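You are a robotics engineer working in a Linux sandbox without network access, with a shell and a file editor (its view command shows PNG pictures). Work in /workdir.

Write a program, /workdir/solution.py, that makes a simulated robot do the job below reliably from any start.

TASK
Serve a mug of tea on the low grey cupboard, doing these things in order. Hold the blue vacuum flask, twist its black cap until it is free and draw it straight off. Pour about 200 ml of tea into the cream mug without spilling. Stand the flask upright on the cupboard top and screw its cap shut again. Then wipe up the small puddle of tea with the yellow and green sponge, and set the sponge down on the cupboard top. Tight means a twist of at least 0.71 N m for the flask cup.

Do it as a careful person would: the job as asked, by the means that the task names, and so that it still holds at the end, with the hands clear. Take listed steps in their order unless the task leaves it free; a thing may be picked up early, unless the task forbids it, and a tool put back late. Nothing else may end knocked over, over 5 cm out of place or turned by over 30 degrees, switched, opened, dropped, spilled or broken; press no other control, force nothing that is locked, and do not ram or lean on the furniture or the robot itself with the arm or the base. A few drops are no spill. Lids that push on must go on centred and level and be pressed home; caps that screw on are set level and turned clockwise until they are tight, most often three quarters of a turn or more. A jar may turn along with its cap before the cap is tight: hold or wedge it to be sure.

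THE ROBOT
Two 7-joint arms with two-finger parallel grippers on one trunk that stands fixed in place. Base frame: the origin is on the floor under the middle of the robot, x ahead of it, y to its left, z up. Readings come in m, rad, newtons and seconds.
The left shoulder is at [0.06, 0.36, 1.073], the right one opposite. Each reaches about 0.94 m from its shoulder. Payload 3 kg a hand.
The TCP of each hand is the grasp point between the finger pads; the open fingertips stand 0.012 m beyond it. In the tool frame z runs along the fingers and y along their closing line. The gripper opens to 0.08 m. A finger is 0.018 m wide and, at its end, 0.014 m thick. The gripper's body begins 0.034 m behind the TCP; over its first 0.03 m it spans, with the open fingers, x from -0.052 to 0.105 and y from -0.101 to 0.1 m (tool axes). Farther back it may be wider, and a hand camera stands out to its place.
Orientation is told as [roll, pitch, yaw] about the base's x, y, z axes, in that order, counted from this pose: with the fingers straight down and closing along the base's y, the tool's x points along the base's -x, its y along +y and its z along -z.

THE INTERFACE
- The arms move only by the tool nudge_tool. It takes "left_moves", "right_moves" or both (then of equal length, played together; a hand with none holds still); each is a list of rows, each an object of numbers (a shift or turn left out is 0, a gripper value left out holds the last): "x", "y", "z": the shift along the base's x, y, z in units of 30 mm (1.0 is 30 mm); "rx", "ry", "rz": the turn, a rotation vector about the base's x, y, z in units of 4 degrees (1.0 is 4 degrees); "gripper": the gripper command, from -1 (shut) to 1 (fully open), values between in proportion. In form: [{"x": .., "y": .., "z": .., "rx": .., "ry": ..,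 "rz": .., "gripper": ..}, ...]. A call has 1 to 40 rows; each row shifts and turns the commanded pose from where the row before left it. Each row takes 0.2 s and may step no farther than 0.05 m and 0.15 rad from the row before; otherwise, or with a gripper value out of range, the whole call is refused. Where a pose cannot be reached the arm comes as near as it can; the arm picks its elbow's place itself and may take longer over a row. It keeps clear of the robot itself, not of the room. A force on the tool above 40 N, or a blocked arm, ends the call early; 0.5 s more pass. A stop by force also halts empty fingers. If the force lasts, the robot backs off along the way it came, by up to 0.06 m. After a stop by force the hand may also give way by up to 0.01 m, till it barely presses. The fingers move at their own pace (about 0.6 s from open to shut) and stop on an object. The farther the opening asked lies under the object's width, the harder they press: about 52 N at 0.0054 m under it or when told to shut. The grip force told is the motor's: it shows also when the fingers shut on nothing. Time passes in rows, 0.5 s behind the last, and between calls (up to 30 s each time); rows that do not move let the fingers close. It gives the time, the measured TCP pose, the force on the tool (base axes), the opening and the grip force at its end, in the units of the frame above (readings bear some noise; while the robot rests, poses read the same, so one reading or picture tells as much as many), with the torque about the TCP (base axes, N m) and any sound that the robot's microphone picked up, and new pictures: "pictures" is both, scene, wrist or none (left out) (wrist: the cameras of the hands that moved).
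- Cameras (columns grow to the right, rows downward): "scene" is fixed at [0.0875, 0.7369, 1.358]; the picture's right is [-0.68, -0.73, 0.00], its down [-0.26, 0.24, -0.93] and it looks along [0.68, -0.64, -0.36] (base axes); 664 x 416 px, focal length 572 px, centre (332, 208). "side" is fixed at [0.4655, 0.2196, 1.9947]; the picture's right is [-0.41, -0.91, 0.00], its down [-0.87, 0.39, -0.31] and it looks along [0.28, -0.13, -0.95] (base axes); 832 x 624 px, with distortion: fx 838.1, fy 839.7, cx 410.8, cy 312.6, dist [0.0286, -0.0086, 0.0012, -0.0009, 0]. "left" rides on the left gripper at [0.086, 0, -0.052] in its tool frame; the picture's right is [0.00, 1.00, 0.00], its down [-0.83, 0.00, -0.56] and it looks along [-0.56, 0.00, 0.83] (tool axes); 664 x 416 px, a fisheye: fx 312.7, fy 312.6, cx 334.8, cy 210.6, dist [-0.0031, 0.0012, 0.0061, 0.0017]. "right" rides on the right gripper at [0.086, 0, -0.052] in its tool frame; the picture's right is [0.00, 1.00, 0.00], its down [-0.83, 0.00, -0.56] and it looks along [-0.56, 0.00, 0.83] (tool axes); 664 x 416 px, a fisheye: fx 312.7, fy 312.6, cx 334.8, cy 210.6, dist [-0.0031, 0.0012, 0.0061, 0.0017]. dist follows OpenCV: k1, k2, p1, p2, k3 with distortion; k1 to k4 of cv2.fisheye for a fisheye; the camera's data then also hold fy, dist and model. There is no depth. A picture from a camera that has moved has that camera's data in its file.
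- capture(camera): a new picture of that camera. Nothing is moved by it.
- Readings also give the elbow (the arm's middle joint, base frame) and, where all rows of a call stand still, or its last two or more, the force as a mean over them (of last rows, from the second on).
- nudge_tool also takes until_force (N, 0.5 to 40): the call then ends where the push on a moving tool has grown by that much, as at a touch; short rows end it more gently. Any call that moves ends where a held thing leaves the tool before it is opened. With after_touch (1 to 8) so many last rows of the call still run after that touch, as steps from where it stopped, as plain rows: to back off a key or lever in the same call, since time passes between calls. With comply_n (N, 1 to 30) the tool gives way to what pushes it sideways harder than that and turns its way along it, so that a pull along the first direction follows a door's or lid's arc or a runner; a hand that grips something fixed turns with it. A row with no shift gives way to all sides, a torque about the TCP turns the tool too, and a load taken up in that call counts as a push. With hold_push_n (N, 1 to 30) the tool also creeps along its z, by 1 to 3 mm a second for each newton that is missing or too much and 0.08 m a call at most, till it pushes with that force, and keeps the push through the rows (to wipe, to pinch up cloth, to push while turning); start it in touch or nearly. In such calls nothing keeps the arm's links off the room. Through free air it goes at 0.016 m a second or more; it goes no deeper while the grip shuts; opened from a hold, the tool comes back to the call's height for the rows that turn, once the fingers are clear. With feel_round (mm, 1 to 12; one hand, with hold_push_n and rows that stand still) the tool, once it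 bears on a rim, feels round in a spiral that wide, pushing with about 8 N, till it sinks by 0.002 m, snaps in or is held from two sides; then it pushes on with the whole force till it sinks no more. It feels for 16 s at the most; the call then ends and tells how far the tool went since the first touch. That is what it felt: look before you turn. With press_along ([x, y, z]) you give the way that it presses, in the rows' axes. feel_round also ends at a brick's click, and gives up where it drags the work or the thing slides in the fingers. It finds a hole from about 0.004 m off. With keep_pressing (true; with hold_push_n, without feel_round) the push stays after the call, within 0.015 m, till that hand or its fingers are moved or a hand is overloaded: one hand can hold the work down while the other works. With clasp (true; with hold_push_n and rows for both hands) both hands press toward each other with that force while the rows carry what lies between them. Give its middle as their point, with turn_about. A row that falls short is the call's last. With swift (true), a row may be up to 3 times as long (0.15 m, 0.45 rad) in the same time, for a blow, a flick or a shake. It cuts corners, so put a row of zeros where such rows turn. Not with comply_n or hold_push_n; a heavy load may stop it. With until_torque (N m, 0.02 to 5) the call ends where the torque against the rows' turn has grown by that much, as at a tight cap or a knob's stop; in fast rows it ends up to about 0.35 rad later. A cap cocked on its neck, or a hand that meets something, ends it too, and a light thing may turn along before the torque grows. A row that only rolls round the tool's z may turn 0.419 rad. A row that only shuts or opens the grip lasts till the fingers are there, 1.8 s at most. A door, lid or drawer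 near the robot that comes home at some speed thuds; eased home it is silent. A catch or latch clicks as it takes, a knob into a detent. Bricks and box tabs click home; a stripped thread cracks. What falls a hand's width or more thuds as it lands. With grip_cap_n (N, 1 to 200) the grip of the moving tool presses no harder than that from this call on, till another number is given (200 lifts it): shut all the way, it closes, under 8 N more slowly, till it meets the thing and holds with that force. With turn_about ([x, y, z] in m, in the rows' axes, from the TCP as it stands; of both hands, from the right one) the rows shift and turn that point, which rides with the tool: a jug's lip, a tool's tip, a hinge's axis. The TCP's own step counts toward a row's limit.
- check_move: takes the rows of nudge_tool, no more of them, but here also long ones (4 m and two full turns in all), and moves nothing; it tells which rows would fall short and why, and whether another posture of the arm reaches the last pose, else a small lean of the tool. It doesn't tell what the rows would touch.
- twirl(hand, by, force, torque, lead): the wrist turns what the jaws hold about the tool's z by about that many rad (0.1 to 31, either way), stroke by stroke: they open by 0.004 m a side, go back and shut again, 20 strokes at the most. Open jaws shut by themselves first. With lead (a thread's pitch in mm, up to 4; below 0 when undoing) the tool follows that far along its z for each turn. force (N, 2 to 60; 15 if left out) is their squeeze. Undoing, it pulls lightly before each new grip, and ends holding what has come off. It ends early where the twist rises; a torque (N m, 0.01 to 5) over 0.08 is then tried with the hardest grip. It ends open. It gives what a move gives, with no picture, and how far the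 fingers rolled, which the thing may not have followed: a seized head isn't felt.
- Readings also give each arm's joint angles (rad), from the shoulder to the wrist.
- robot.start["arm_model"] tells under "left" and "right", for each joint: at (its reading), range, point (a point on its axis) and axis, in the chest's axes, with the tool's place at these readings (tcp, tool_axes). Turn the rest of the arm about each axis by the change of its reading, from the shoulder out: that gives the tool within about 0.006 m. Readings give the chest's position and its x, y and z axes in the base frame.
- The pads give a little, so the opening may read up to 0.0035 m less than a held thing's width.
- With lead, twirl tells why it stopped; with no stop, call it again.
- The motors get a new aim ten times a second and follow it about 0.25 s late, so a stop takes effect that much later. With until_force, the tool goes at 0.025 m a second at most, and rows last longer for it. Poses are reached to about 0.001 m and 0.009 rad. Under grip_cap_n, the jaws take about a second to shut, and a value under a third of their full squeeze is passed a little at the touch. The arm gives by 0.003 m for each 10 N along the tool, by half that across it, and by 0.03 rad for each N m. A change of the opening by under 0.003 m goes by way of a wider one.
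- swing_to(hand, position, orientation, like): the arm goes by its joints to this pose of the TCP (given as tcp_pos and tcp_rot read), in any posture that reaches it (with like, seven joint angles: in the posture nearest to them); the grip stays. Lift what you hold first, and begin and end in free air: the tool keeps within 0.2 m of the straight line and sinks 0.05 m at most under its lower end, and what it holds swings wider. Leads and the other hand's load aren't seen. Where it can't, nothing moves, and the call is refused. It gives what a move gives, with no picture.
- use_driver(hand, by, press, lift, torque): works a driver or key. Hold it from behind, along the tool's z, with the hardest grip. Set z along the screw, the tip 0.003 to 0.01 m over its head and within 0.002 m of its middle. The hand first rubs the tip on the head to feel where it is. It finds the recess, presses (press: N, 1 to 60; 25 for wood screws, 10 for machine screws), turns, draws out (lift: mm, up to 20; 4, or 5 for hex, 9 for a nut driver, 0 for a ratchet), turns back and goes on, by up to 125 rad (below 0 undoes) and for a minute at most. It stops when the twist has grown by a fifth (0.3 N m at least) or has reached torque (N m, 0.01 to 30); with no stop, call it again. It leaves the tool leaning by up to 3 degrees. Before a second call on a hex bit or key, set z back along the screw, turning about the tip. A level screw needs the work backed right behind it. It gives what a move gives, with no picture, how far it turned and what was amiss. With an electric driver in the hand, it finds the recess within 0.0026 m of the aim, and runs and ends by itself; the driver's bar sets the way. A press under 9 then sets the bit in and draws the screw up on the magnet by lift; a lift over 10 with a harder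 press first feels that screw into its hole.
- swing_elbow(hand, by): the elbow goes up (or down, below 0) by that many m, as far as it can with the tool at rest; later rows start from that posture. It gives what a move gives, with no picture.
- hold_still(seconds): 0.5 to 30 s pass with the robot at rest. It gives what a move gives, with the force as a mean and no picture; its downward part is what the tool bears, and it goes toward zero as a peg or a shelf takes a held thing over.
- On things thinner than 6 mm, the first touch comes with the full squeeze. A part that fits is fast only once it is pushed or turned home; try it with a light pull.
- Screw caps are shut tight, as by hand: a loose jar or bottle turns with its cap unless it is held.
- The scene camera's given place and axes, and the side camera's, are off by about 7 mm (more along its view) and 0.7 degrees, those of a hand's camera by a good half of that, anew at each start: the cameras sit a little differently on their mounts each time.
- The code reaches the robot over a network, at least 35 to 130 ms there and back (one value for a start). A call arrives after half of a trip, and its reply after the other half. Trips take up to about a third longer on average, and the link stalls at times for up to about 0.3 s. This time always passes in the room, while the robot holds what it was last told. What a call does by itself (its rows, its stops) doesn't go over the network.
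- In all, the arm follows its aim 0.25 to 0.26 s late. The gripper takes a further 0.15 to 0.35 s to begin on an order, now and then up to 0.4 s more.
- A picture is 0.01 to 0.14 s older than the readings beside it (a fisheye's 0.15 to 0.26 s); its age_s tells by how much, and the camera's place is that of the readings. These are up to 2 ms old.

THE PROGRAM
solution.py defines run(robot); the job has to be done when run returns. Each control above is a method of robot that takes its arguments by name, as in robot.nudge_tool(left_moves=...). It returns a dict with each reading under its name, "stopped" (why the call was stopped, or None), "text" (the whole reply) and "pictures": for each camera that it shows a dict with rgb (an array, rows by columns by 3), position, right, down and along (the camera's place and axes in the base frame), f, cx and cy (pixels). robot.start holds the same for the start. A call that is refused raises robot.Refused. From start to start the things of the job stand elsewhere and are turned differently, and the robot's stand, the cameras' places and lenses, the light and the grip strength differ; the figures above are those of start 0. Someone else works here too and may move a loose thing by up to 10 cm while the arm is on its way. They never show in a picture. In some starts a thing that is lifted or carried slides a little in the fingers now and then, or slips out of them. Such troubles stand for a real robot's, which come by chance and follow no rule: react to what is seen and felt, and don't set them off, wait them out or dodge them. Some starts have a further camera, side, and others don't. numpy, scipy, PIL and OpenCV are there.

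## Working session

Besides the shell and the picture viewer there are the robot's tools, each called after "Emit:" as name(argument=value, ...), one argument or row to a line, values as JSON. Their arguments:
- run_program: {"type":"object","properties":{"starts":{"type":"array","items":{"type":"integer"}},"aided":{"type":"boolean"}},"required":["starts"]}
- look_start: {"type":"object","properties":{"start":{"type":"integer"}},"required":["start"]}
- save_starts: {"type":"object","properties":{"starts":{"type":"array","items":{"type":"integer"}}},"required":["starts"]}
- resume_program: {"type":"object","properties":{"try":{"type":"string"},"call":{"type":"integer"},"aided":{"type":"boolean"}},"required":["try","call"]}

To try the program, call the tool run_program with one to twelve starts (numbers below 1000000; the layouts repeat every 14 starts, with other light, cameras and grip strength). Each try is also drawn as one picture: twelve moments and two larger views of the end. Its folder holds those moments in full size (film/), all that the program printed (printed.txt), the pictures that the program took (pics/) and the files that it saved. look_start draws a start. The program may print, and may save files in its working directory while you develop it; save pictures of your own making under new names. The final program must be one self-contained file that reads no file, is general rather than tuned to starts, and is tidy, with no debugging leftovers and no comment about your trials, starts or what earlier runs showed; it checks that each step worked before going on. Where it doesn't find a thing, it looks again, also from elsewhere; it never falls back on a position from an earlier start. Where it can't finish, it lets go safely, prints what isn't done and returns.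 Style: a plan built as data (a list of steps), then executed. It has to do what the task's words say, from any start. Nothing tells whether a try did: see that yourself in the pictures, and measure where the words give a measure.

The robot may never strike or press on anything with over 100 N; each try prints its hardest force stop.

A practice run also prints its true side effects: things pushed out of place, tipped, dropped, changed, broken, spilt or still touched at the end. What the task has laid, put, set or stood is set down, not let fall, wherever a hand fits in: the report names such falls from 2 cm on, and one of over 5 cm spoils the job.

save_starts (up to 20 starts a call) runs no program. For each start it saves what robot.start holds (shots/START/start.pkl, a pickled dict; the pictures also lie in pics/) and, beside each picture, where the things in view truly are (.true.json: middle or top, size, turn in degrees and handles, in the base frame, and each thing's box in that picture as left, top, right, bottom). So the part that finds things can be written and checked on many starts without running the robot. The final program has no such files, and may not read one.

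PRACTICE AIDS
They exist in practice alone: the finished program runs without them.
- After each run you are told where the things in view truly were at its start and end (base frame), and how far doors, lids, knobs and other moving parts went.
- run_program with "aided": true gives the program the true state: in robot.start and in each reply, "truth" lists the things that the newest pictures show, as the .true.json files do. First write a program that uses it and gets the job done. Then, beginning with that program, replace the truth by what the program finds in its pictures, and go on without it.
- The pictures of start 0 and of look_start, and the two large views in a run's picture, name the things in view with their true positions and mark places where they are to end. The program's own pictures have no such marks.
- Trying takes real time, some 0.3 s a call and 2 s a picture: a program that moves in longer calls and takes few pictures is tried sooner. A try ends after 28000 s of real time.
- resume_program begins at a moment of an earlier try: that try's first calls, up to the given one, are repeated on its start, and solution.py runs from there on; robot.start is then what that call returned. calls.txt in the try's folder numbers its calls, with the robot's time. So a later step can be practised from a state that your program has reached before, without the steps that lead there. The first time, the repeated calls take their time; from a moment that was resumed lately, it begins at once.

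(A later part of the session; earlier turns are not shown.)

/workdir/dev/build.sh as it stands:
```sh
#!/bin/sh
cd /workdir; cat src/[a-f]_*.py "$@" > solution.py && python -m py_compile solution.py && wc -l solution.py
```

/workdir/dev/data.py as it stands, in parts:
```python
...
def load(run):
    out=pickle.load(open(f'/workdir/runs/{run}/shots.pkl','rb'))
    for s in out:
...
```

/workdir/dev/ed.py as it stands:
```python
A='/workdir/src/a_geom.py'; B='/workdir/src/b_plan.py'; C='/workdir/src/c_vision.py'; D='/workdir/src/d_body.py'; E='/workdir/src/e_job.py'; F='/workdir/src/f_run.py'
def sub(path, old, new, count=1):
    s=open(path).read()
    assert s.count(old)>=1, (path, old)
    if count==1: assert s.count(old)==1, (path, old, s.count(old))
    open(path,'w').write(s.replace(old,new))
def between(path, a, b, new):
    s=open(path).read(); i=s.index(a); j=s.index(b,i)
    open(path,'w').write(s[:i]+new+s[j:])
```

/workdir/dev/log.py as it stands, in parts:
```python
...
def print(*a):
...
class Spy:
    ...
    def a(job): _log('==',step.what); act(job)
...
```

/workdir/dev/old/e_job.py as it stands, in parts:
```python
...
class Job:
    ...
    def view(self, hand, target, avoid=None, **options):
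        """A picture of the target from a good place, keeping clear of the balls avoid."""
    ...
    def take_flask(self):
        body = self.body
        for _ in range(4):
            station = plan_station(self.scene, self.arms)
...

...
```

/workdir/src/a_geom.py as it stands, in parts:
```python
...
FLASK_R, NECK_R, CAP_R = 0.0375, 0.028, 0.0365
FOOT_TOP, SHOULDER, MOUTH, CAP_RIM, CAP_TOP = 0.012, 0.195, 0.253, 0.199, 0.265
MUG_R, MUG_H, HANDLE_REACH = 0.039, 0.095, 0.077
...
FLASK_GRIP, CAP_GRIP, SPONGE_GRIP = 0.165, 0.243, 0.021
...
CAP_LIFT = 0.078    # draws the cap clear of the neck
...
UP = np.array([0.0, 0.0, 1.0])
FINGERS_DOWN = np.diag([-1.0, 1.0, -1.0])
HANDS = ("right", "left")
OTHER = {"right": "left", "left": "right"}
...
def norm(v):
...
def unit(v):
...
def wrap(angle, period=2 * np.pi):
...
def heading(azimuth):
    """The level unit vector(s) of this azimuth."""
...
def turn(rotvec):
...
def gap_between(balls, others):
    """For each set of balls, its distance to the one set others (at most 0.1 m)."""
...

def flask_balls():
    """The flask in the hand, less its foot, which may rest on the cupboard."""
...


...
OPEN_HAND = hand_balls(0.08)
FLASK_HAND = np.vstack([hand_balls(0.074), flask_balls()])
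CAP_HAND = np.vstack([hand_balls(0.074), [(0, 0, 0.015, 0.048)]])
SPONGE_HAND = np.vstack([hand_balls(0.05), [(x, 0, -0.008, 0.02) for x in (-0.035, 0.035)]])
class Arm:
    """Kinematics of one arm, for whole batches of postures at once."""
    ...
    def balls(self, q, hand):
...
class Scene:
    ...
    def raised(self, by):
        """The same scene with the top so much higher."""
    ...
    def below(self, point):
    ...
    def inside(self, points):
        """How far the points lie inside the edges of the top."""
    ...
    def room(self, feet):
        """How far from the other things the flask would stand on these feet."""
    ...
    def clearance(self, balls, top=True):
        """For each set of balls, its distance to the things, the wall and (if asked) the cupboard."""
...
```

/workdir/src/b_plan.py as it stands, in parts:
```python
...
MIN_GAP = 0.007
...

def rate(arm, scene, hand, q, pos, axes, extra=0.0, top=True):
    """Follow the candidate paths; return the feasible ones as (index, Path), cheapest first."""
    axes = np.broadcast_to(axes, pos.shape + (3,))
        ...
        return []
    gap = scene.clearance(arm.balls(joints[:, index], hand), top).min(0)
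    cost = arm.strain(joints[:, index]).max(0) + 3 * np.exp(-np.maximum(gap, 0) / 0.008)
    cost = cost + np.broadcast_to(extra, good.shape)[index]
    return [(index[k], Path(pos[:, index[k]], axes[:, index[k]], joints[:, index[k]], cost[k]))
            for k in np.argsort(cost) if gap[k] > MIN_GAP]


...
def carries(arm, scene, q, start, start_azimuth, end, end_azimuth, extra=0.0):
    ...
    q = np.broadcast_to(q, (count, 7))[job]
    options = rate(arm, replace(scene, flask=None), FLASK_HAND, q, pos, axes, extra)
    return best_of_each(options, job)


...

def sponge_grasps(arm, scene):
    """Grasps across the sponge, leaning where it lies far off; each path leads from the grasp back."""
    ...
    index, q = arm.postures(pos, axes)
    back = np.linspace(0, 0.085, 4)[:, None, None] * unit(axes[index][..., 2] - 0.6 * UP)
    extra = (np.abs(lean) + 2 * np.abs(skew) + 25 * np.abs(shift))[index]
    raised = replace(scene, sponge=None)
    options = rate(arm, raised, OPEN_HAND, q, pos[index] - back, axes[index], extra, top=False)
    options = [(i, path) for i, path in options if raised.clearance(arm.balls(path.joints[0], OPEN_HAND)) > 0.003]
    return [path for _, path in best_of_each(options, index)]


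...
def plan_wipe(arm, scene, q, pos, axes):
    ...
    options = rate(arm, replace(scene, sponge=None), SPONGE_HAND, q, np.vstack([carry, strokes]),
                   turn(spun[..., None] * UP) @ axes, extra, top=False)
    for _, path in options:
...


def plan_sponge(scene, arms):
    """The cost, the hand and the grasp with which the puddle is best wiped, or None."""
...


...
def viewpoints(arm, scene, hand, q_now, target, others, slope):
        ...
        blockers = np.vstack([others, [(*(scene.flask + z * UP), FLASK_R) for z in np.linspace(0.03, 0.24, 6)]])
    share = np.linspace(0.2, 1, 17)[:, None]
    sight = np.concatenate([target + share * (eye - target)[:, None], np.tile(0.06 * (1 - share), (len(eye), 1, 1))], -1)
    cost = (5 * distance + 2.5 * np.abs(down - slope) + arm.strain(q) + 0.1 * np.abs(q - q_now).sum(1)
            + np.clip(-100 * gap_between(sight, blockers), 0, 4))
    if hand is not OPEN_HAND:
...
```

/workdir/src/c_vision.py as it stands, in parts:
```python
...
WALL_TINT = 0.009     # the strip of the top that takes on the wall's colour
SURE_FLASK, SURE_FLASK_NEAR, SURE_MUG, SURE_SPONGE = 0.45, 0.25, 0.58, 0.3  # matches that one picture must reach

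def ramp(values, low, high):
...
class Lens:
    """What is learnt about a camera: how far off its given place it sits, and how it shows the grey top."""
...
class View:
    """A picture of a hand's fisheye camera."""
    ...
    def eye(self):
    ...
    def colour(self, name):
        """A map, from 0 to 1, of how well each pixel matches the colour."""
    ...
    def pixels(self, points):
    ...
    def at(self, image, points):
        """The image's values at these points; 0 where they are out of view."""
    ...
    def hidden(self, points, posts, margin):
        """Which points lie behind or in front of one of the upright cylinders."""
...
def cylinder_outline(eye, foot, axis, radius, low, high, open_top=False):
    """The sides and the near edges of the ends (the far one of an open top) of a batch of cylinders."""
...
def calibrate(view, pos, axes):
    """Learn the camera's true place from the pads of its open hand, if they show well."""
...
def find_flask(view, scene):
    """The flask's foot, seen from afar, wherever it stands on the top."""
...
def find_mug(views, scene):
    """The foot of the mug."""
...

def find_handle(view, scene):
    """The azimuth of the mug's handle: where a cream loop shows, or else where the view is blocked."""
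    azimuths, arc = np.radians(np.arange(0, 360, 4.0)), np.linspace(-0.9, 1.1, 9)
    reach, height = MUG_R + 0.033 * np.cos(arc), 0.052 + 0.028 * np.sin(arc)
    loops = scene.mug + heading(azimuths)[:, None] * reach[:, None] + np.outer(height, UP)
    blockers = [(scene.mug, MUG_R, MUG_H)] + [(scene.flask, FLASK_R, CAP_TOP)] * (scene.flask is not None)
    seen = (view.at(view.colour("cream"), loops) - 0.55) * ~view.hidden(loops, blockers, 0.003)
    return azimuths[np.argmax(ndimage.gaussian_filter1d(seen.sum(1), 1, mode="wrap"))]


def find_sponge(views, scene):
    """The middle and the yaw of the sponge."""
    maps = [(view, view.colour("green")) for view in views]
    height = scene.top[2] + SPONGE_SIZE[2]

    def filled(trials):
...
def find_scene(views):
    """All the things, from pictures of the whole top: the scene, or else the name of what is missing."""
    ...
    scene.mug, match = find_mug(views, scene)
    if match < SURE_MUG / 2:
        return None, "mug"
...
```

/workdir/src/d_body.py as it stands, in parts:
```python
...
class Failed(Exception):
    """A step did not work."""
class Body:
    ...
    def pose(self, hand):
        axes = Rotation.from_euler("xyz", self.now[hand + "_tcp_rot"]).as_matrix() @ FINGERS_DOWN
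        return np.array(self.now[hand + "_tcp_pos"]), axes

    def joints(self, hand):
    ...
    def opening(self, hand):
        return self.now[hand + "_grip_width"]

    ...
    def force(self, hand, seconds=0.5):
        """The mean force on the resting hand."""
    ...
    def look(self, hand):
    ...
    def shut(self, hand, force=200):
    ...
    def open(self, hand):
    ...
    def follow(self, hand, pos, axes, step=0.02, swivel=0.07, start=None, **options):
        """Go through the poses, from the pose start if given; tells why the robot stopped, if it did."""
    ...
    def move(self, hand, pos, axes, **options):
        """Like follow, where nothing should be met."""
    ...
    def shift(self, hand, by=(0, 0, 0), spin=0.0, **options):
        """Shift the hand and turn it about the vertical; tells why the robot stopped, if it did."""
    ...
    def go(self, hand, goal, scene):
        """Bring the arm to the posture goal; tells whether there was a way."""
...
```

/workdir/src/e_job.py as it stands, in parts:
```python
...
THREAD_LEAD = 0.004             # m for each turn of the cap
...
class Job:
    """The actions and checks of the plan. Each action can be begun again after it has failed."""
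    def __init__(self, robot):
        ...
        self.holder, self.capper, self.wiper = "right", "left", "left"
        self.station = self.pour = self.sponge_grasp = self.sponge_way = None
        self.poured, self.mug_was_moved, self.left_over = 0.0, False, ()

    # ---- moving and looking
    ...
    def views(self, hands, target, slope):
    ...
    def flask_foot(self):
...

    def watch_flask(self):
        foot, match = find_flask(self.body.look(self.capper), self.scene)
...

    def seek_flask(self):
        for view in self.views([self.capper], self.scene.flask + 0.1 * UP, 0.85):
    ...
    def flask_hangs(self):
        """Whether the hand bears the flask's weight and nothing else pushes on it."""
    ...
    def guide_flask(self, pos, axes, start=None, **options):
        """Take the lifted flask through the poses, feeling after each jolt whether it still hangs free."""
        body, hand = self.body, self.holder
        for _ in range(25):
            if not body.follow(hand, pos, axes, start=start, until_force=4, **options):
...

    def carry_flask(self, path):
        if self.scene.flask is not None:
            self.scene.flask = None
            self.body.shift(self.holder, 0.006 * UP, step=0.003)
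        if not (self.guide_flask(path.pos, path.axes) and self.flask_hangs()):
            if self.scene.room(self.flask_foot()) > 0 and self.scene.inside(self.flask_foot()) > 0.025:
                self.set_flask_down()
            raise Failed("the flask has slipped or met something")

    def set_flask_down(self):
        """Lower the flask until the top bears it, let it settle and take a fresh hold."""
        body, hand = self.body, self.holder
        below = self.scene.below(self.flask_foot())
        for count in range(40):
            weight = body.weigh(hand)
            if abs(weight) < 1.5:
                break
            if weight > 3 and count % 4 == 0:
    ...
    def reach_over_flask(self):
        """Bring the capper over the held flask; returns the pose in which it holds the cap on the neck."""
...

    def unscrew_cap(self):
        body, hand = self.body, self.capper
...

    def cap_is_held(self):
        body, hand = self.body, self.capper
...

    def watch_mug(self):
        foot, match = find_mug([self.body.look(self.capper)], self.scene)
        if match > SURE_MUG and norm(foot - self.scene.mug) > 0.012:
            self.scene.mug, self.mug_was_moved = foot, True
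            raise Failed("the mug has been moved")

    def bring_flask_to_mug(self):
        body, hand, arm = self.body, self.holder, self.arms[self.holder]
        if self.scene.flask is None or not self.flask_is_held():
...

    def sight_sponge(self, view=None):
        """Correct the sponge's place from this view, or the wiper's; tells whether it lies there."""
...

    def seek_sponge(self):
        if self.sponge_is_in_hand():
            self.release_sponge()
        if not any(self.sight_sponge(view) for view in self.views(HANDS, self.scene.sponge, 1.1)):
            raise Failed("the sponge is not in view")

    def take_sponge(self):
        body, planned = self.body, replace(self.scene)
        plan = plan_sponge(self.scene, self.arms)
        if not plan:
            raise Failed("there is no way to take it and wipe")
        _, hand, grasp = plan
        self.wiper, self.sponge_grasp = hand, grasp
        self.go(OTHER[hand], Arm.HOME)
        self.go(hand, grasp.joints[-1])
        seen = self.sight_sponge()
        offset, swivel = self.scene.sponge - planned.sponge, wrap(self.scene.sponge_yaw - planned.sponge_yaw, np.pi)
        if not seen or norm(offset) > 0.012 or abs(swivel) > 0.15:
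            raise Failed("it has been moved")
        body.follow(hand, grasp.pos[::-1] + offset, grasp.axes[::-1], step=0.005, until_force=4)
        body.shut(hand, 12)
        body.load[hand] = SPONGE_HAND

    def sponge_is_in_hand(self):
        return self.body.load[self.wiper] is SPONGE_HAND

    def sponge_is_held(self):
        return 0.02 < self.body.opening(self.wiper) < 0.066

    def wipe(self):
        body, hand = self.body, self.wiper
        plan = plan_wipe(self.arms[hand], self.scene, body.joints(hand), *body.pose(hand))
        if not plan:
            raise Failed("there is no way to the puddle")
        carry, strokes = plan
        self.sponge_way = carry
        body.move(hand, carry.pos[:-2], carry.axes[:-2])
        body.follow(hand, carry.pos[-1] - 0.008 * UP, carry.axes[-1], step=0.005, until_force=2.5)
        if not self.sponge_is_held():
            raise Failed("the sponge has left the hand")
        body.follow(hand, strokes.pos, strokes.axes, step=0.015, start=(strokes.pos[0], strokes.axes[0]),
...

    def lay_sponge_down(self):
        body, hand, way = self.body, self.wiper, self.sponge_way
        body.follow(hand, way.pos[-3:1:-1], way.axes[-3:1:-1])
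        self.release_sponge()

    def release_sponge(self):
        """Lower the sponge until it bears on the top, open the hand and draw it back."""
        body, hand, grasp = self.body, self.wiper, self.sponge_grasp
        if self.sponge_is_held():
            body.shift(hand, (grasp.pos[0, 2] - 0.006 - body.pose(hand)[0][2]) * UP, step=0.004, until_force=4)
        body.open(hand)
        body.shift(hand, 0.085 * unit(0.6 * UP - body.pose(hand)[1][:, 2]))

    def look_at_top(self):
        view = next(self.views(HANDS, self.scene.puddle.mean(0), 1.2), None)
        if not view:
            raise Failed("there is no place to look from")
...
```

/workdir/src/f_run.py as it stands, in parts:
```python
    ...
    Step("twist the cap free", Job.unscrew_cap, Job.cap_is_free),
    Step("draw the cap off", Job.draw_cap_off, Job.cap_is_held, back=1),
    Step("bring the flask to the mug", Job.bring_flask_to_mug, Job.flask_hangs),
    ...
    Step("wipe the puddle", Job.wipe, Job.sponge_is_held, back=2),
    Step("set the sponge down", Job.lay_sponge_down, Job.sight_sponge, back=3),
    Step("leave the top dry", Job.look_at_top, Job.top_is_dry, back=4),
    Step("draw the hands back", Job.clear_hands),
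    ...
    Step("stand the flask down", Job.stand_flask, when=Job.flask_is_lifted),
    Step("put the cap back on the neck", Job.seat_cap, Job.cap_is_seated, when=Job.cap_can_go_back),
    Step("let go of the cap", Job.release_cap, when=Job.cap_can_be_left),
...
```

```bash
cd /workdir; for s in 1 3 8; do echo "== $s"; sed -n '/== hold the flask/,/== stand the/p' runs/016_start$s/log.txt | grep take_viewpoi | cut -c1-80; done; sed -n '/== bring the flask/,/== pour/p' runs/016_start1/log.txt | cut -c1-200; grep -n "find_handle\|find_mug" runs/016_start1/log.txt | head -4
```

```text
== 1
14 24s take_viewpoi swing l [0.645 0.171 1.2  ] j-0.4 w80.0 F[-0.4  0.3  0.4] Tz
15 25s take_viewpoi swing l [ 0.695 -0.043  1.086] j-0.8 w80.0 F[ 0.2  0.7 -0.2]
== 3
15 27s take_viewpoi swing l [0.627 0.216 1.187] j0.0 w80.0 F[-0.1  0.4  0.1] Tz-
16 29s take_viewpoi swing l [0.66  0.027 1.083] j0.1 w80.0 F[0.1 0.8 0.8] Tz0.0
== 8
14 21s take_viewpoi swing r [ 0.791 -0.132  1.084] j-0.8 w80.1 F[-0.9 -0.2  0.4]
== bring the flask to the mug
108 169s take_viewpoi swing l [ 0.678 -0.056  1.249] j0.4 w73.0 F[ 0.6 -0.1 -0.7] Tz0.02 flask c@[-1  0 12] t22 y-92.0
109 172s take_viewpoi swing l [ 0.647 -0.021  1.4  ] j-0.9 w73.0 F[ 0.4  0.2 -0.3] Tz-0.02 flask c@[ 0  0 12] t39 y-165.0
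110 174s take_viewpoi swing l [ 0.764 -0.097  1.16 ] j-1.0 w73.0 F[-0.6  0.4 -0.1] Tz0.0 flask c@[ 0 -1 12] t39 y-165.0
    find_mug [ 0.815 -0.35   0.8  ] err [-3  8  0] 0.94
113 176s carry_flask nudge r [ 0.656 -0.104  0.969] j-2.5 w72.5 F[ 0.   1.1 -7.8] Tz0.03 vacuum @[39  0  2] t0
114 182s guide_flask nudge r [ 0.69  -0.207  0.986] j-2.5 w72.5 F[ 0.4  1.2 -6.6] Tz-0.03 vacuum @[38  0  2] t0
    find_mug [ 0.815 -0.349  0.8  ] err [-4  9  0] 0.87
118 190s guide_flask nudge r [ 0.726 -0.306  0.982] j-2.5 w72.5 F[-1.4  1.1 -7.8] Tz-0.02 vacuum @[38  0  3] t0 MOVED mug [ 0.802 -0.349  0.847]->[ 0.806 -0.354  0.847]
    find_mug [ 0.821 -0.354  0.8  ] err [-4  8  0] 0.88
122 193s guide_flask nudge r [ 0.726 -0.307  0.987] j-2.5 w72.5 F[-0.3  0.7 -7.2] Tz-0.01 vacuum @[39  0  2] t0
== pour the tea
6:    find_mug [ 0.813 -0.361  0.799] err [-6 -2 -1] 0.71
13:    find_mug [ 0.817 -0.356  0.799] err [-2  2 -1] 0.84
14:    find_handle 220 true 151.0 0.0s
106:    find_mug [ 0.815 -0.35   0.8  ] err [-3  8  0] 0.94
```

View /workdir/runs/016_start3/film.png

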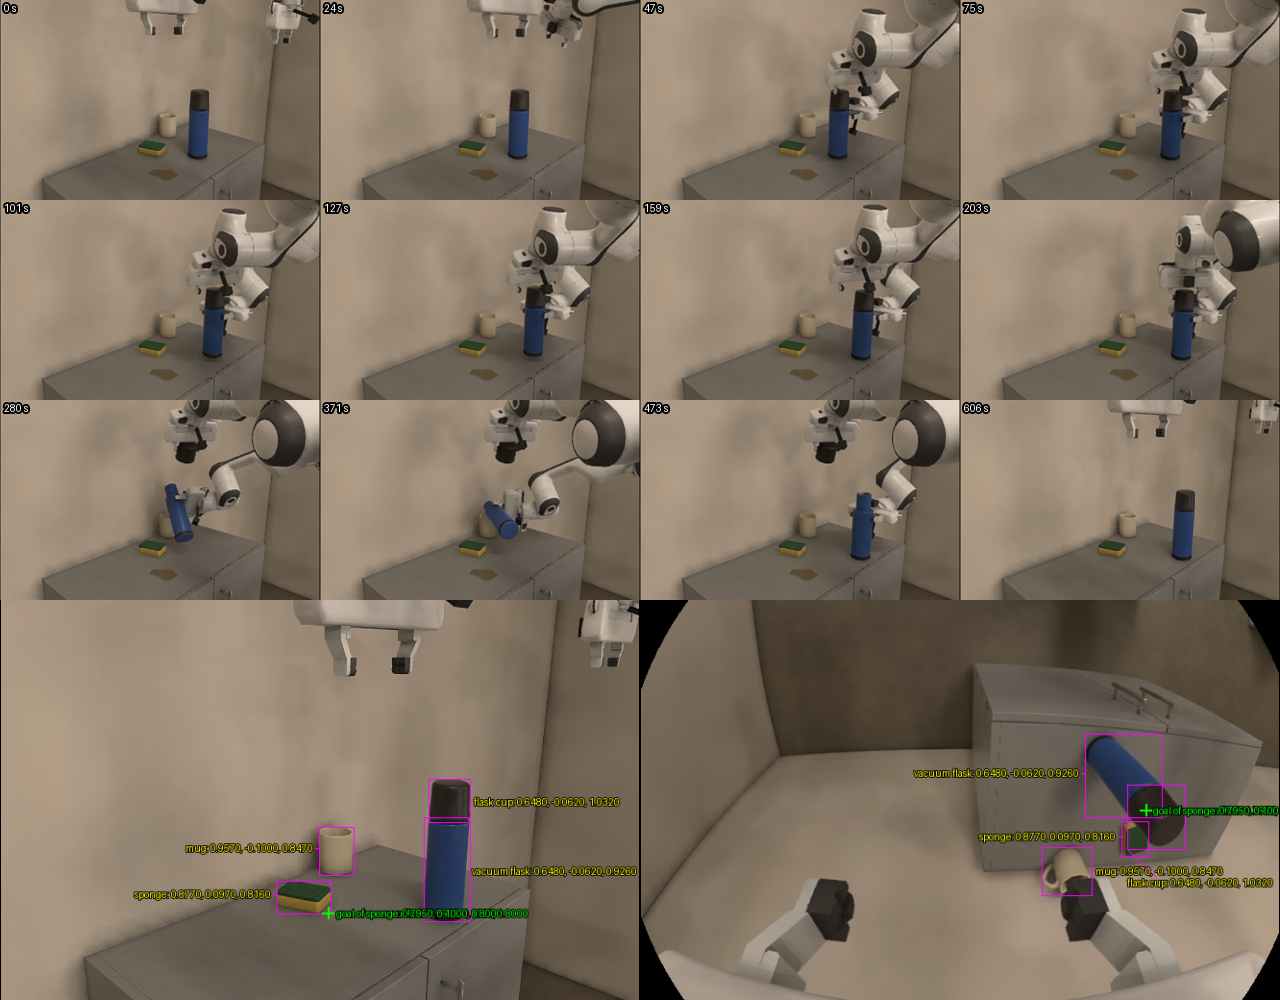

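```bash
cd /workdir/dev; cat > shots.py <<'E'
exec(open('/workdir/dev/common.py').read())
def load(run):
    """the pictures of a try, as dicts with a View whose lens is calibrated as in the run"""
    P=pickle.load(open(f'/workdir/runs/{run}/shots.pkl','rb')); lenses={h:Lens() for h in HANDS}
    for p in P:
        p['pic']['rgb']=cv2.imdecode(p['png'],1); h=p['cam']; v=p['view']=View(p['pic'],lenses[h]); st=p['state']
        p['pose']=np.array(st[h+'_tcp_pos']),Rotation.from_euler('xyz',st[h+'_tcp_rot']).as_matrix()@FINGERS_DOWN
        if not v.lens.known and st[h+'_grip_width']>0.079: calibrate(v,*p['pose'])
    sc,_=find_scene([p['view'] for p in P[:2]])
    return P,sc
def save(name,ims,scale=1):
    im=np.hstack([i if i.ndim==3 else np.repeat((i*255).astype(np.uint8)[...,None],3,2) for i in ims])
    cv2.imwrite('/workdir/'+name,cv2.resize(im[...,::-1],None,fx=scale,fy=scale,interpolation=cv2.INTER_CUBIC))
E
cat > q5.py <<'E'
exec(open('shots.py').read())
P,sc=load('016_start1')
p=P[2]; v=p['view']; print(p['who'],v.eye,v.lens.grey)
sc.mug,m=find_mug([v],sc); print(sc.mug,m,np.degrees(find_handle(v,sc)))
c=v.pixels(sc.mug+0.06*UP).astype(int); crop=lambda a:a[max(0,c[1]-130):c[1]+130,c[0]-150:c[0]+150]
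save('z.png',[crop(p['pic']['rgb']),crop(v.colour('cream'))],2)
E
python q5.py
```

```text
<genexpr> [ 0.792 -0.307  1.155] [4.871 4.762 4.64 ]
[ 0.817 -0.356  0.799] 0.8421010673046112 220.0
```

View /workdir/z.png

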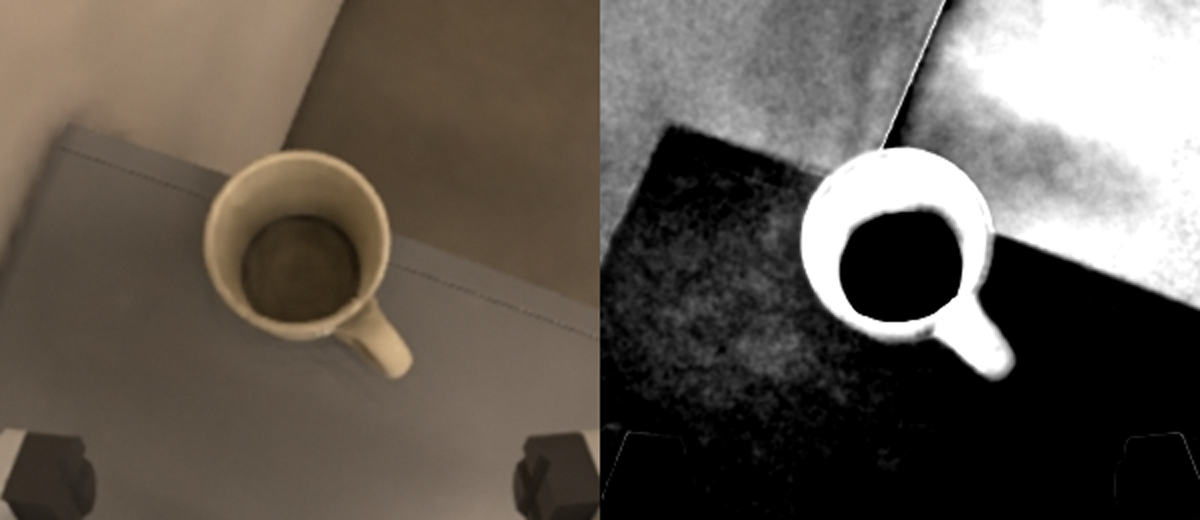

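```bash
cd /workdir/dev; ls ../runs/*/shots.pkl; cat > q6.py <<'E'
exec(open('shots.py').read())
def find_handle2(view, scene):
    azimuths, arc = np.radians(np.arange(0, 360, 4.0)), np.linspace(-0.9, 1.1, 9)
    reach, height = MUG_R + 0.033 * np.cos(arc), 0.052 + 0.028 * np.sin(arc)
    loops = scene.mug + heading(azimuths)[:, None] * reach[:, None] + np.outer(height, UP)
    flank = 0.016 * heading(azimuths + np.pi / 2)[:, None]
    left, middle, right = (np.stack([view.at(part, loops + side * flank) for part in np.moveaxis(view.logs, -1, 0)], -1) for side in (-1, 0, 1))
    ridge = ramp(np.minimum(norm(middle - left), norm(middle - right)), 0.05, 0.2)
    blockers = [(scene.mug, MUG_R, MUG_H)] + [(scene.flask, FLASK_R, CAP_TOP)] * (scene.flask is not None)
    seen = (view.at(view.colour("cream"), loops) * ridge - 0.35) * ~view.hidden(loops, blockers, 0.003)
    s=ndimage.gaussian_filter1d(seen.sum(1), 1, mode="wrap"); k=np.argmax(s)
    return azimuths[k], s[k], s[np.abs(wrap(azimuths-azimuths[k]))>0.5].max()
import os
for d in sorted(glob.glob('/workdir/runs/01[3-9]_*/shots.pkl')):
    run=d.split('/')[-2]
    try: P,sc=load(run)
    except Exception as e: print(run,'ERR',repr(e)[:80]); continue
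    if sc is None: print(run,'noscene'); continue
    p=P[2]; v=p['view']; t=p['truth']['mug']
    sc.mug,m=find_mug([v],sc); a,s,s2=find_handle2(v,sc)
    print(run,p['who'],f"{m:.2f} old {np.degrees(wrap(find_handle(v,sc)-np.radians(t['yaw']))):.0f} new {np.degrees(wrap(a-np.radians(t['yaw']))):.0f} score {s:.1f} next {s2:.1f}",flush=True)
E
OMP_NUM_THREADS=1 python q6.py
```

```text
../runs/008_start11/shots.pkl
../runs/009_start0/shots.pkl
../runs/009_start1/shots.pkl
../runs/009_start13/shots.pkl
../runs/009_start3/shots.pkl
../runs/009_start5/shots.pkl
../runs/009_start6/shots.pkl
../runs/009_start8/shots.pkl
../runs/009_start9/shots.pkl
../runs/014_start0/shots.pkl
../runs/014_start1/shots.pkl
../runs/014_start137/shots.pkl
../runs/014_start151/shots.pkl
../runs/014_start5/shots.pkl
../runs/014_start8/shots.pkl
../runs/016_start1/shots.pkl
../runs/016_start151/shots.pkl
../runs/016_start2/shots.pkl
../runs/016_start3/shots.pkl
../runs/016_start5/shots.pkl
../runs/016_start8/shots.pkl
014_start0 <genexpr> 0.93 old -2 new -2 score 4.3 next -0.7
014_start1 <genexpr> 0.92 old 1 new 1 score 4.6 next -0.1
014_start137 <genexpr> 1.10 old 1 new 1 score 5.2 next -2.5
014_start151 <genexpr> 1.09 old 1 new 1 score 5.2 next -2.4
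014_start5 <genexpr> 0.98 old -1 new -1 score 2.6 next -2.4
014_start8 <genexpr> 1.11 old 1 new 1 score 4.9 next -1.5
016_start1 <genexpr> 0.84 old 69 new 1 score 3.7 next 0.1
016_start151 <genexpr> 1.09 old 1 new 1 score 5.2 next -2.4
016_start2 <genexpr> 0.99 old 4 new 4 score 4.6 next -0.3
016_start3 <genexpr> 0.88 old 8 new 4 score 4.0 next 0.8
016_start5 <genexpr> 0.98 old -1 new -1 score 2.4 next -2.4
016_start8 <genexpr> 1.12 old 1 new 1 score 5.0 next -1.9
```

```bash
cd /workdir/dev; grep -h "find_mug" ../runs/01[46]_*/log.txt | awk '{$1="";print}' | sed 's/.*err//' | tr '\n' ' '; echo; cat > q7.py <<'E'
exec(open('shots.py').read())
P,sc=load('016_start1')
p=[p for p in P if p['who']=='watch_mug'][0]; v=p['view']; print(p['who'],v.eye,v.lens.shift,v.lens.known)
sc=sc.raised(0.8-sc.top[2])
t=p['truth']['mug']; true=np.r_[t['centre'][:2],0.8]-0.019*heading(np.radians(t['yaw']))
foot,m=find_mug([v],sc); print(foot,true,m)
im=p['pic']['rgb'].copy(); c=v.pixels(true+0.05*UP).astype(int)
S=4; crop=lambda a:cv2.resize(a[c[1]-70:c[1]+70,c[0]-75:c[0]+75],None,fx=S,fy=S,interpolation=cv2.INTER_CUBIC)
a=crop(im)
for f,col in ((foot,(255,0,0)),(true,(0,255,0))):
    for q in v.pixels(cylinder_outline(v.eye,f[None],UP[None],MUG_R,0,MUG_H,True)[0][0]): cv2.circle(a,tuple(((q-c+[75,70]+0.5)*S).astype(int)),2,col,-1)
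save('z.png',[a,np.clip(crop(v.colour('cream')),0,1)])
E
python q7.py
```

```text
 [-3 1 2] 1.03  [-2 1 2] 0.93  [ 20 -105 1] 0.49  [0 0 1] 1.25  [0 0 1] 1.09  [0 0 1] 1.14  [-7 0 2] 0.77  [1 1 2] 0.92  [-8 -2 5] 0.50  [-2 1 5] 1.10  [ 0 -3 -1] 0.96  [-1 -2 -1] 0.92  [ 1 0 -1] 1.05  [ 0 -2 -1] 1.06  [-4 -4 5] 0.51  [-2 -1 5] 1.09  [ 1 0 -1] 1.00  [ 0 0 -1] 0.92  [ 1 0 -1] 0.87  [ 0 0 -1] 0.90  [-7 3 10] 0.97  [-4 2 10] 0.98  [-8 7 0] 0.54  [55 -6 0] 0.38  [-8 7 0] 0.77  [-8 7 0] 0.81  [ 0 -3 -2] 1.00  [ 1 -2 -2] 1.11  [-6 -2 -1] 0.71  [-2 2 -1] 0.84  [-3 8 0] 0.94  [-4 9 0] 0.87  [-4 8 0] 0.88  [-3 8 0] 0.96  [-4 -4 6] 0.51  [-2 -1 6] 1.09  [ 0 -2 0] 0.95  [ 1 -4 0] 0.95  [-80 72 0] 0.62  [-4 -2 1] 0.64  [-2 0 1] 0.99  [-2 5 -1] 0.89  [-2 5 -1] 0.85  [-1 5 -1] 0.74  [-1 5 -1] 0.93  [ 1 -3 -5] 0.66  [ 0 -2 -5] 0.88  [-5 1 0] 0.69  [-5 2 0] 0.69  [-41 -89 0] 0.44  [ -5 -104 0] 0.56  [-7 3 10] 0.97  [-4 2 10] 0.98  [-4 5 -1] 0.50  [-5 4 -1] 1.04  [-5 4 -1] 0.92  [-5 5 -1] 0.87  [ 0 -3 -2] 1.03  [ 2 -2 -2] 1.12  [ 5 4 -2] 1.36  [ 5 4 -2] 1.30  [ 4 4 -2] 1.09  [ 4 4 -2] 1.14 
watch_mug [ 0.745 -0.01   1.138] [-0.002 -0.001  0.011] True
[ 0.815 -0.35   0.8  ] [ 0.819 -0.358  0.8  ] 0.943577378988266
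```

View /workdir/z.png

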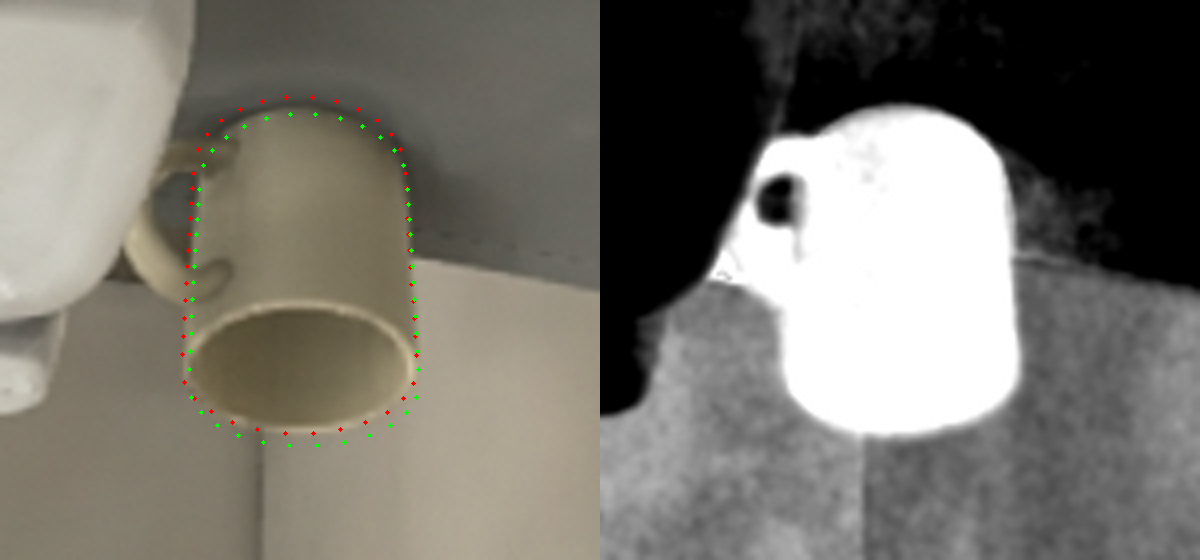

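```bash
cd /workdir/dev; cat > e31.py <<'E'
from ed import *
# handle
between(C,'def find_handle(','def find_sponge(','''def find_handle(view, scene):
    """The azimuth of the mug's handle: where a narrow cream loop stands out, or else where the view is blocked."""
    azimuths, arc = np.radians(np.arange(0, 360, 4.0)), np.linspace(-0.9, 1.1, 9)
    reach, height = MUG_R + 0.033 * np.cos(arc), 0.052 + 0.028 * np.sin(arc)
    loops = scene.mug + heading(azimuths)[:, None] * reach[:, None] + np.outer(height, UP)
    flank = 0.016 * heading(azimuths + np.pi / 2)[:, None]
    left, middle, right = (np.stack([view.at(view.logs[..., k], loops + side * flank) for k in range(3)], -1)
                           for side in (-1, 0, 1))
    stands_out = ramp(np.minimum(norm(middle - left), norm(middle - right)), 0.05, 0.2)
    blockers = [(scene.mug, MUG_R, MUG_H)] + [(scene.flask, FLASK_R, CAP_TOP)] * (scene.flask is not None)
    seen = (view.at(view.colour("cream"), loops) * stands_out - 0.35) * ~view.hidden(loops, blockers, 0.003)
    return azimuths[np.argmax(ndimage.gaussian_filter1d(seen.sum(1), 1, mode="wrap"))]


''')
sub(C,"SURE_FLASK, SURE_FLASK_NEAR, SURE_MUG, SURE_SPONGE = 0.45, 0.25, 0.58, 0.3  # matches that one picture must reach",
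"""
# The matches that count as a find.
SURE_FLASK, SURE_FLASK_NEAR, SURE_MUG, SURE_MUG_FAR, SURE_SPONGE = 0.45, 0.25, 0.66, 0.3, 0.3""")
sub(C,"SURE_MUG / 2","SURE_MUG_FAR")
# sight lines
sub(A,'''def flask_balls():''','''def sight_line(eye, target, width):
    """Balls that fill the view from the eye(s) to a target of this half width."""
    share = np.linspace(0.2, 1, 17)[:, None]
    centres = target + share * (eye - target)[..., None, :]
    return np.concatenate([centres, np.broadcast_to(width * (1 - share), centres.shape[:-1] + (1,))], -1)


def flask_balls():''')
between(B,"    share = np.linspace(0.2, 1, 17)","    cost = (5 * distance","")
sub(B,"gap_between(sight, blockers)","gap_between(sight_line(eye, target, 0.06), blockers)")
between(E,"    def watch_flask(","    def seek_flask(",'''    def has_moved(self, view, old, new, height):
        """Whether a thing, found at new, has left old; a find behind the holder or far off is a mistake."""
        in_sight = gap_between(sight_line(view.eye, new + height * UP, 0.01), self.body.balls(self.holder)) > 0
        return in_sight and 0.018 < norm(new - old) < 0.15

    def watch_flask(self):
        view = self.body.look(self.capper)
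        foot, match = find_flask(view, self.scene)
        if match > SURE_FLASK and self.has_moved(view, self.scene.flask, foot, SHOULDER / 2):
            self.scene.flask = foot
            raise Failed("it has been moved")

''')
between(E,"    def watch_mug(","    def bring_flask_to_mug(",'''    def watch_mug(self):
        view = self.body.look(self.capper)
        foot, match = find_mug([view], self.scene)
        if match > SURE_MUG and self.has_moved(view, self.scene.mug, foot, MUG_H / 2):
            self.scene.mug, self.mug_was_moved = foot, True
            raise Failed("the mug has been moved")

''')
# leniency for paths that begin where the arm is
sub(B,'''def rate(arm, scene, hand, q, pos, axes, extra=0.0, top=True):
    """Follow the candidate paths; return the feasible ones as (index, Path), cheapest first."""''','''def rate(arm, scene, hand, q, pos, axes, extra=0.0, top=True, under_way=False):
    """Follow the candidate paths; return the feasible ones as (index, Path), cheapest first.

    A hand that is under way may stay about as close to things as it is at first.
    """''')
sub(B,'''    gap = scene.clearance(arm.balls(joints[:, index], hand), top).min(0)
''','''    gaps = scene.clearance(arm.balls(joints[:, index], hand), top)
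    gap = gaps.min(0)
    clear = (gap > MIN_GAP) | (under_way & (gap > gaps[0] - 0.001))
''')
sub(B,"if gap[k] > MIN_GAP]","if clear[k]]")
sub(B,"FLASK_HAND, q, pos, axes, extra)","FLASK_HAND, q, pos, axes, extra, under_way=True)")
sub(B,"turn(spun[..., None] * UP) @ axes, extra, top=False)","turn(spun[..., None] * UP) @ axes, extra, top=False, under_way=True)")
# carrying
sub(E,"for _ in range(25):","for _ in range(4):")
between(E,"    def carry_flask(","    def set_flask_down(",'''    def carry_flask(self, path):
        body, hand = self.body, self.holder
        if gap_between(body.balls(self.capper), self.arms[hand].balls(path.joints, FLASK_HAND)) < 0.04:
            self.go(self.capper, Arm.HOME)
        if self.scene.flask is not None:
            self.scene.flask = None
            body.shift(hand, 0.006 * UP, step=0.003)
        if not (self.guide_flask(path.pos, path.axes) and self.flask_hangs()):
            if self.flask_can_come_down():
                self.set_flask_down()
            raise Failed("the flask has slipped or met something")

    def flask_can_come_down(self):
        foot = self.flask_foot()
        return self.flask_is_lifted() and self.scene.room(foot) > 0 and self.scene.inside(foot) > 0.025

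''')
sub(F,'''    Step("put the cap back''','''    Step("stand the flask where it is", Job.set_flask_down, when=Job.flask_can_come_down),
    Step("put the cap back''')
# the cap
between(E,"    def unscrew_cap(","    def cap_is_held(",'''    def open_round_cap(self, rise=0.0):
        """Put the open hand round the cap, which sits so much higher than when it is shut."""
        self.body.open(self.capper)
        pos, axes = self.reach_over_flask()
        self.body.move(self.capper, pos + rise * UP, axes, step=0.005, until_force=4)

    def unscrew_cap(self):
        if not self.cap_is_gripped():
            self.open_round_cap()
            self.grip_cap(3.0)
            self.undo_cap(0.5, swivel=0.035)
            self.undo_cap(2.5, swivel=0.14, until_torque=0.6)
        self.grip_cap(5.0)
        self.undo_cap(5.0, pull=0.0015, swivel=0.14, until_torque=0.6)

    def cap_is_free(self):
        return not self.body.shift(self.capper, 0.008 * UP, step=0.002, until_force=9)

    def retake_cap(self):
        """Take a fresh hold of a cap that has slid in the fingers or fallen back on the neck."""
        if self.cap_is_gripped():
            self.seat_cap()
        self.open_round_cap(THREAD_LEAD)
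        self.grip_cap(1.0)
        if not self.cap_is_free():
            self.undo_cap(1.0, swivel=0.035, until_torque=0.5)

    def draw_cap_off(self):
        body, hand = self.body, self.capper
        if self.cap_was_lifted:
            self.retake_cap()
        pos, axes = body.pose(hand)
        body.load[hand], self.cap_was_lifted = CAP_HAND, True
        body.move(hand, np.r_[pos[:2], self.scene.top[2] + CAP_GRIP + CAP_LIFT], axes, step=0.005, until_force=8)

''')
sub(E,'''        self.poured, self.mug_was_moved, self.left_over = 0.0, False, ()
''','''        self.cap_was_lifted = self.mug_was_moved = False
        self.poured, self.left_over = 0.0, ()
''')
sub(F,"Job.cap_is_held, back=1)","Job.cap_is_held)")
# the sponge
sub(B,'''def sponge_grasps(arm, scene):''','''def sponge_exit(axes):
    """Shifts that take an open hand off the sponge: straight up, then also back along its fingers."""
    back = unit(0.6 * UP - axes[..., 2])
    return np.array([0 * back, 0 * back + 0.026 * UP, 0.03 * back + 0.026 * UP, 0.06 * back + 0.026 * UP])


def sponge_grasps(arm, scene):''')
sub(B,"    back = np.linspace(0, 0.085, 4)[:, None, None] * unit(axes[index][..., 2] - 0.6 * UP)\n","")
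sub(B,"    raised = replace(scene, sponge=None)\n    options = rate(arm, raised, OPEN_HAND, q, pos[index] - back, axes[index], extra, top=False)\n    options = [(i, path) for i, path in options if raised.clearance(",
 "    others = replace(scene, sponge=None)\n    options = rate(arm, others, OPEN_HAND, q, pos[index] + sponge_exit(axes[index]), axes[index], extra, top=False)\n    options = [(i, path) for i, path in options if others.clearance(")
sub(B,'''def plan_sponge(scene, arms):''','''def plan_rest(arm, scene, carry):
    """The way back along the carry to the nearest place beside the wiped patch where the sponge can be left."""
    others = replace(scene, sponge=None)
    pos = np.c_[carry.pos[:, :2], np.full(len(carry.pos), carry.pos[0, 2])]
    distance = norm((pos - scene.puddle.mean(0))[:, :2])
    free = (distance > 0.125) & (others.inside(pos) > 0.06) & (others.room(pos) > 0.03)
    free &= norm((pos - scene.flask)[:, :2]) > FLASK_R + 0.07
    options = rate(arm, others, OPEN_HAND, carry.joints, pos + sponge_exit(carry.axes), carry.axes, 10 * distance, False)
    last = max(2, next((index for index, _ in options if free[index]), 0))
    return carry[-3:last - 1:-1]


def plan_sponge(scene, arms):''')
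between(E,"    def sight_sponge(","    def sponge_is_in_hand(",'''    def seek_sponge(self):
        if self.sponge_is_in_hand():
            self.release_sponge()
        for view in self.views(HANDS, self.scene.sponge, 1.1):
            middle, yaw, match = find_sponge([view], self.scene)
            if match > SURE_SPONGE:
                self.scene.sponge, self.scene.sponge_yaw = middle, yaw
                return
        raise Failed("the sponge is not in view")

    def take_sponge(self):
        body, scene = self.body, self.scene
        plan = plan_sponge(scene, self.arms)
        if not plan:
            raise Failed("there is no way to take it and wipe")
        _, hand, grasp = plan
        self.wiper, self.sponge_height = hand, grasp.pos[0, 2]
        self.go(OTHER[hand], Arm.HOME)
        self.go(hand, grasp.joints[-1])
        middle, yaw, _ = find_sponge([body.look(hand)], scene)
        if norm(middle - scene.sponge) > 0.012 or abs(wrap(yaw - scene.sponge_yaw, np.pi)) > 0.15:
            raise Failed("it has been moved")
        body.move(hand, grasp.pos[:0:-1], grasp.axes[0], step=0.008)
        self.straddle_sponge(grasp)
        body.shut(hand, 12)
        body.load[hand] = SPONGE_HAND

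    def straddle_sponge(self, grasp):
        """Lower the open hand round the sponge; where a finger comes down on it, step toward that finger."""
        body, hand, axes = self.body, self.wiper, grasp.axes[0]
        aside = np.zeros(3)
        for _ in range(4):
            stopped = body.follow(hand, grasp.pos[0] + aside, axes, step=0.004, until_force=3)
            if not stopped and body.force(hand, 1.0)[2] < 1.2:
                return
            lever = np.cross(UP, body.now[hand + "_torque"])
            above = grasp.pos[1] + aside
            aside = aside + 0.004 * np.sign(lever @ axes[:, 1]) * axes[:, 1]
            body.move(hand, [above, grasp.pos[1] + aside], axes)
        raise Failed("the fingers do not get round it")

''')
between(E,"    def lay_sponge_down(","    def look_at_top(",'''    def lay_sponge_down(self):
        way = plan_rest(self.arms[self.wiper], self.scene, self.sponge_way)
        self.body.follow(self.wiper, way.pos, way.axes)
        self.release_sponge()

    def release_sponge(self):
        """Lower the sponge until it bears on the top, open the hand and draw it back."""
        body, hand = self.body, self.wiper
        if self.sponge_is_held():
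            body.shift(hand, (self.sponge_height - 0.006 - body.pose(hand)[0][2]) * UP, step=0.004, until_force=3)
        body.open(hand)
        pos, axes = body.pose(hand)
        self.scene.sponge = self.scene.below(pos)
        body.follow(hand, pos + sponge_exit(axes)[1:], axes)

''')
sub(E,"self.station = self.pour = self.sponge_grasp = self.sponge_way = None","self.station = self.pour = self.sponge_height = self.sponge_way = None")
sub(F,'''Job.lay_sponge_down, Job.sight_sponge, back=3),
    Step("leave the top dry", Job.look_at_top, Job.top_is_dry, back=4),''','''Job.lay_sponge_down),
    Step("see that the sponge lies on the top", Job.seek_sponge),
    Step("leave the top dry", Job.look_at_top, Job.top_is_dry, back=4),''')
E
python e31.py && cd .. && dev/build.sh dev/log.py && grep -n "sponge_grasp\b\|sight_sponge" src/*; sed -n '/^PLAN/,/^]/p' src/f_run.py; cd dev; export OMP_NUM_THREADS=1; (python p7.py 2 4 0 1 2 3 4 5 6 > o1.txt 2>&1 &  python p7.py 2 4 7 8 9 10 11 12 13 > o2.txt 2>&1; wait); cat o1.txt o2.txt
```

```text
1863 solution.py
PLAN = [
    Step("find the things", Job.survey),
    Step("look at the mug", Job.study_mug),
    Step("hold the flask", Job.take_flask, Job.flask_is_held),
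    Step("stand the flask where both hands reach it", Job.stand_flask, Job.flask_stands),
    Step("twist the cap free", Job.unscrew_cap, Job.cap_is_free),
    Step("draw the cap off", Job.draw_cap_off, Job.cap_is_held),
    Step("bring the flask to the mug", Job.bring_flask_to_mug, Job.flask_hangs),
    Step("pour the tea", Job.pour_tea, Job.mug_is_filled, back=1),
    Step("stand the flask upright", Job.stand_flask, Job.flask_stands),
    Step("set the cap on", Job.seat_cap, Job.cap_is_seated),
    Step("screw the cap shut", Job.screw_cap_shut, Job.cap_is_tight, back=1),
    Step("let go of the cap", Job.release_cap),
    Step("let go of the flask", Job.release_flask, Job.sight_flask),
    Step("look at the puddle", Job.study_puddle),
    Step("look for the sponge", Job.seek_sponge),
    Step("take the sponge", Job.take_sponge, Job.sponge_is_held, back=1),
    Step("wipe the puddle", Job.wipe, Job.sponge_is_held, back=2),
    Step("set the sponge down", Job.lay_sponge_down),
    Step("see that the sponge lies on the top", Job.seek_sponge),
    Step("leave the top dry", Job.look_at_top, Job.top_is_dry, back=4),
    Step("draw the hands back", Job.clear_hands),
]
0 l(0.71,-0.25)4.5 l(0.72,-0.25)5.0 l(0.72,-0.25)4.8 l(0.74,-0.18)8.7 5s
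1 r(0.64,-0.08)4.4 r(0.64,-0.08)4.0 r(0.64,-0.08)4.3 r(0.64,-0.09)4.2 5s
2 r(0.64,-0.08)3.4 r(0.64,-0.10)3.5 r(0.64,-0.10)3.5 r(0.65,-0.10)3.5 4s
3 r(0.64,-0.00)4.7 r(0.65,-0.05)5.0 r(0.67,-0.00)5.0 r(0.64,-0.01)5.2 4s
4 r(0.69,0.00)3.3 r(0.69,-0.00)3.3 r(0.69,-0.00)3.3 r(0.69,0.01)3.2 3s
5 r(0.67,0.32)8.6 r(0.64,-0.08)7.5 r(0.64,-0.07)7.4 r(0.65,-0.07)7.7 6s
6 l(0.63,-0.13)1.9 l(0.63,-0.13)1.8 l(0.63,-0.13)1.9 l(0.63,-0.13)1.9 4s
7 r(0.64,-0.07)2.0 r(0.63,-0.07)1.8 r(0.63,-0.07)2.2 r(0.63,-0.07)1.8 5s
8 l(0.77,-0.10)7.1 l(0.75,-0.08)7.3 l(0.76,-0.11)7.0 l(0.76,-0.12)7.1 4s
9 l(0.64,0.02)6.0 l(0.72,0.00)5.9 l(0.72,-0.00)5.6 l(0.70,0.00)5.7 4s
10 r(0.64,-0.05)3.5 r(0.65,-0.05)3.5 r(0.65,-0.00)3.4 r(0.64,-0.03)3.5 5s
11 l(0.73,-0.12)2.5 l(0.73,-0.11)2.4 l(0.73,-0.12)2.4 l(0.73,-0.11)2.5 4s
12 r(0.64,-0.00)2.9 r(0.64,-0.00)2.9 r(0.64,-0.02)2.9 r(0.65,0.00)2.9 5s
13 r(0.64,-0.10)5.5 r(0.64,-0.10)4.9 r(0.64,-0.10)5.4 r(0.65,-0.10)5.5 3s
```

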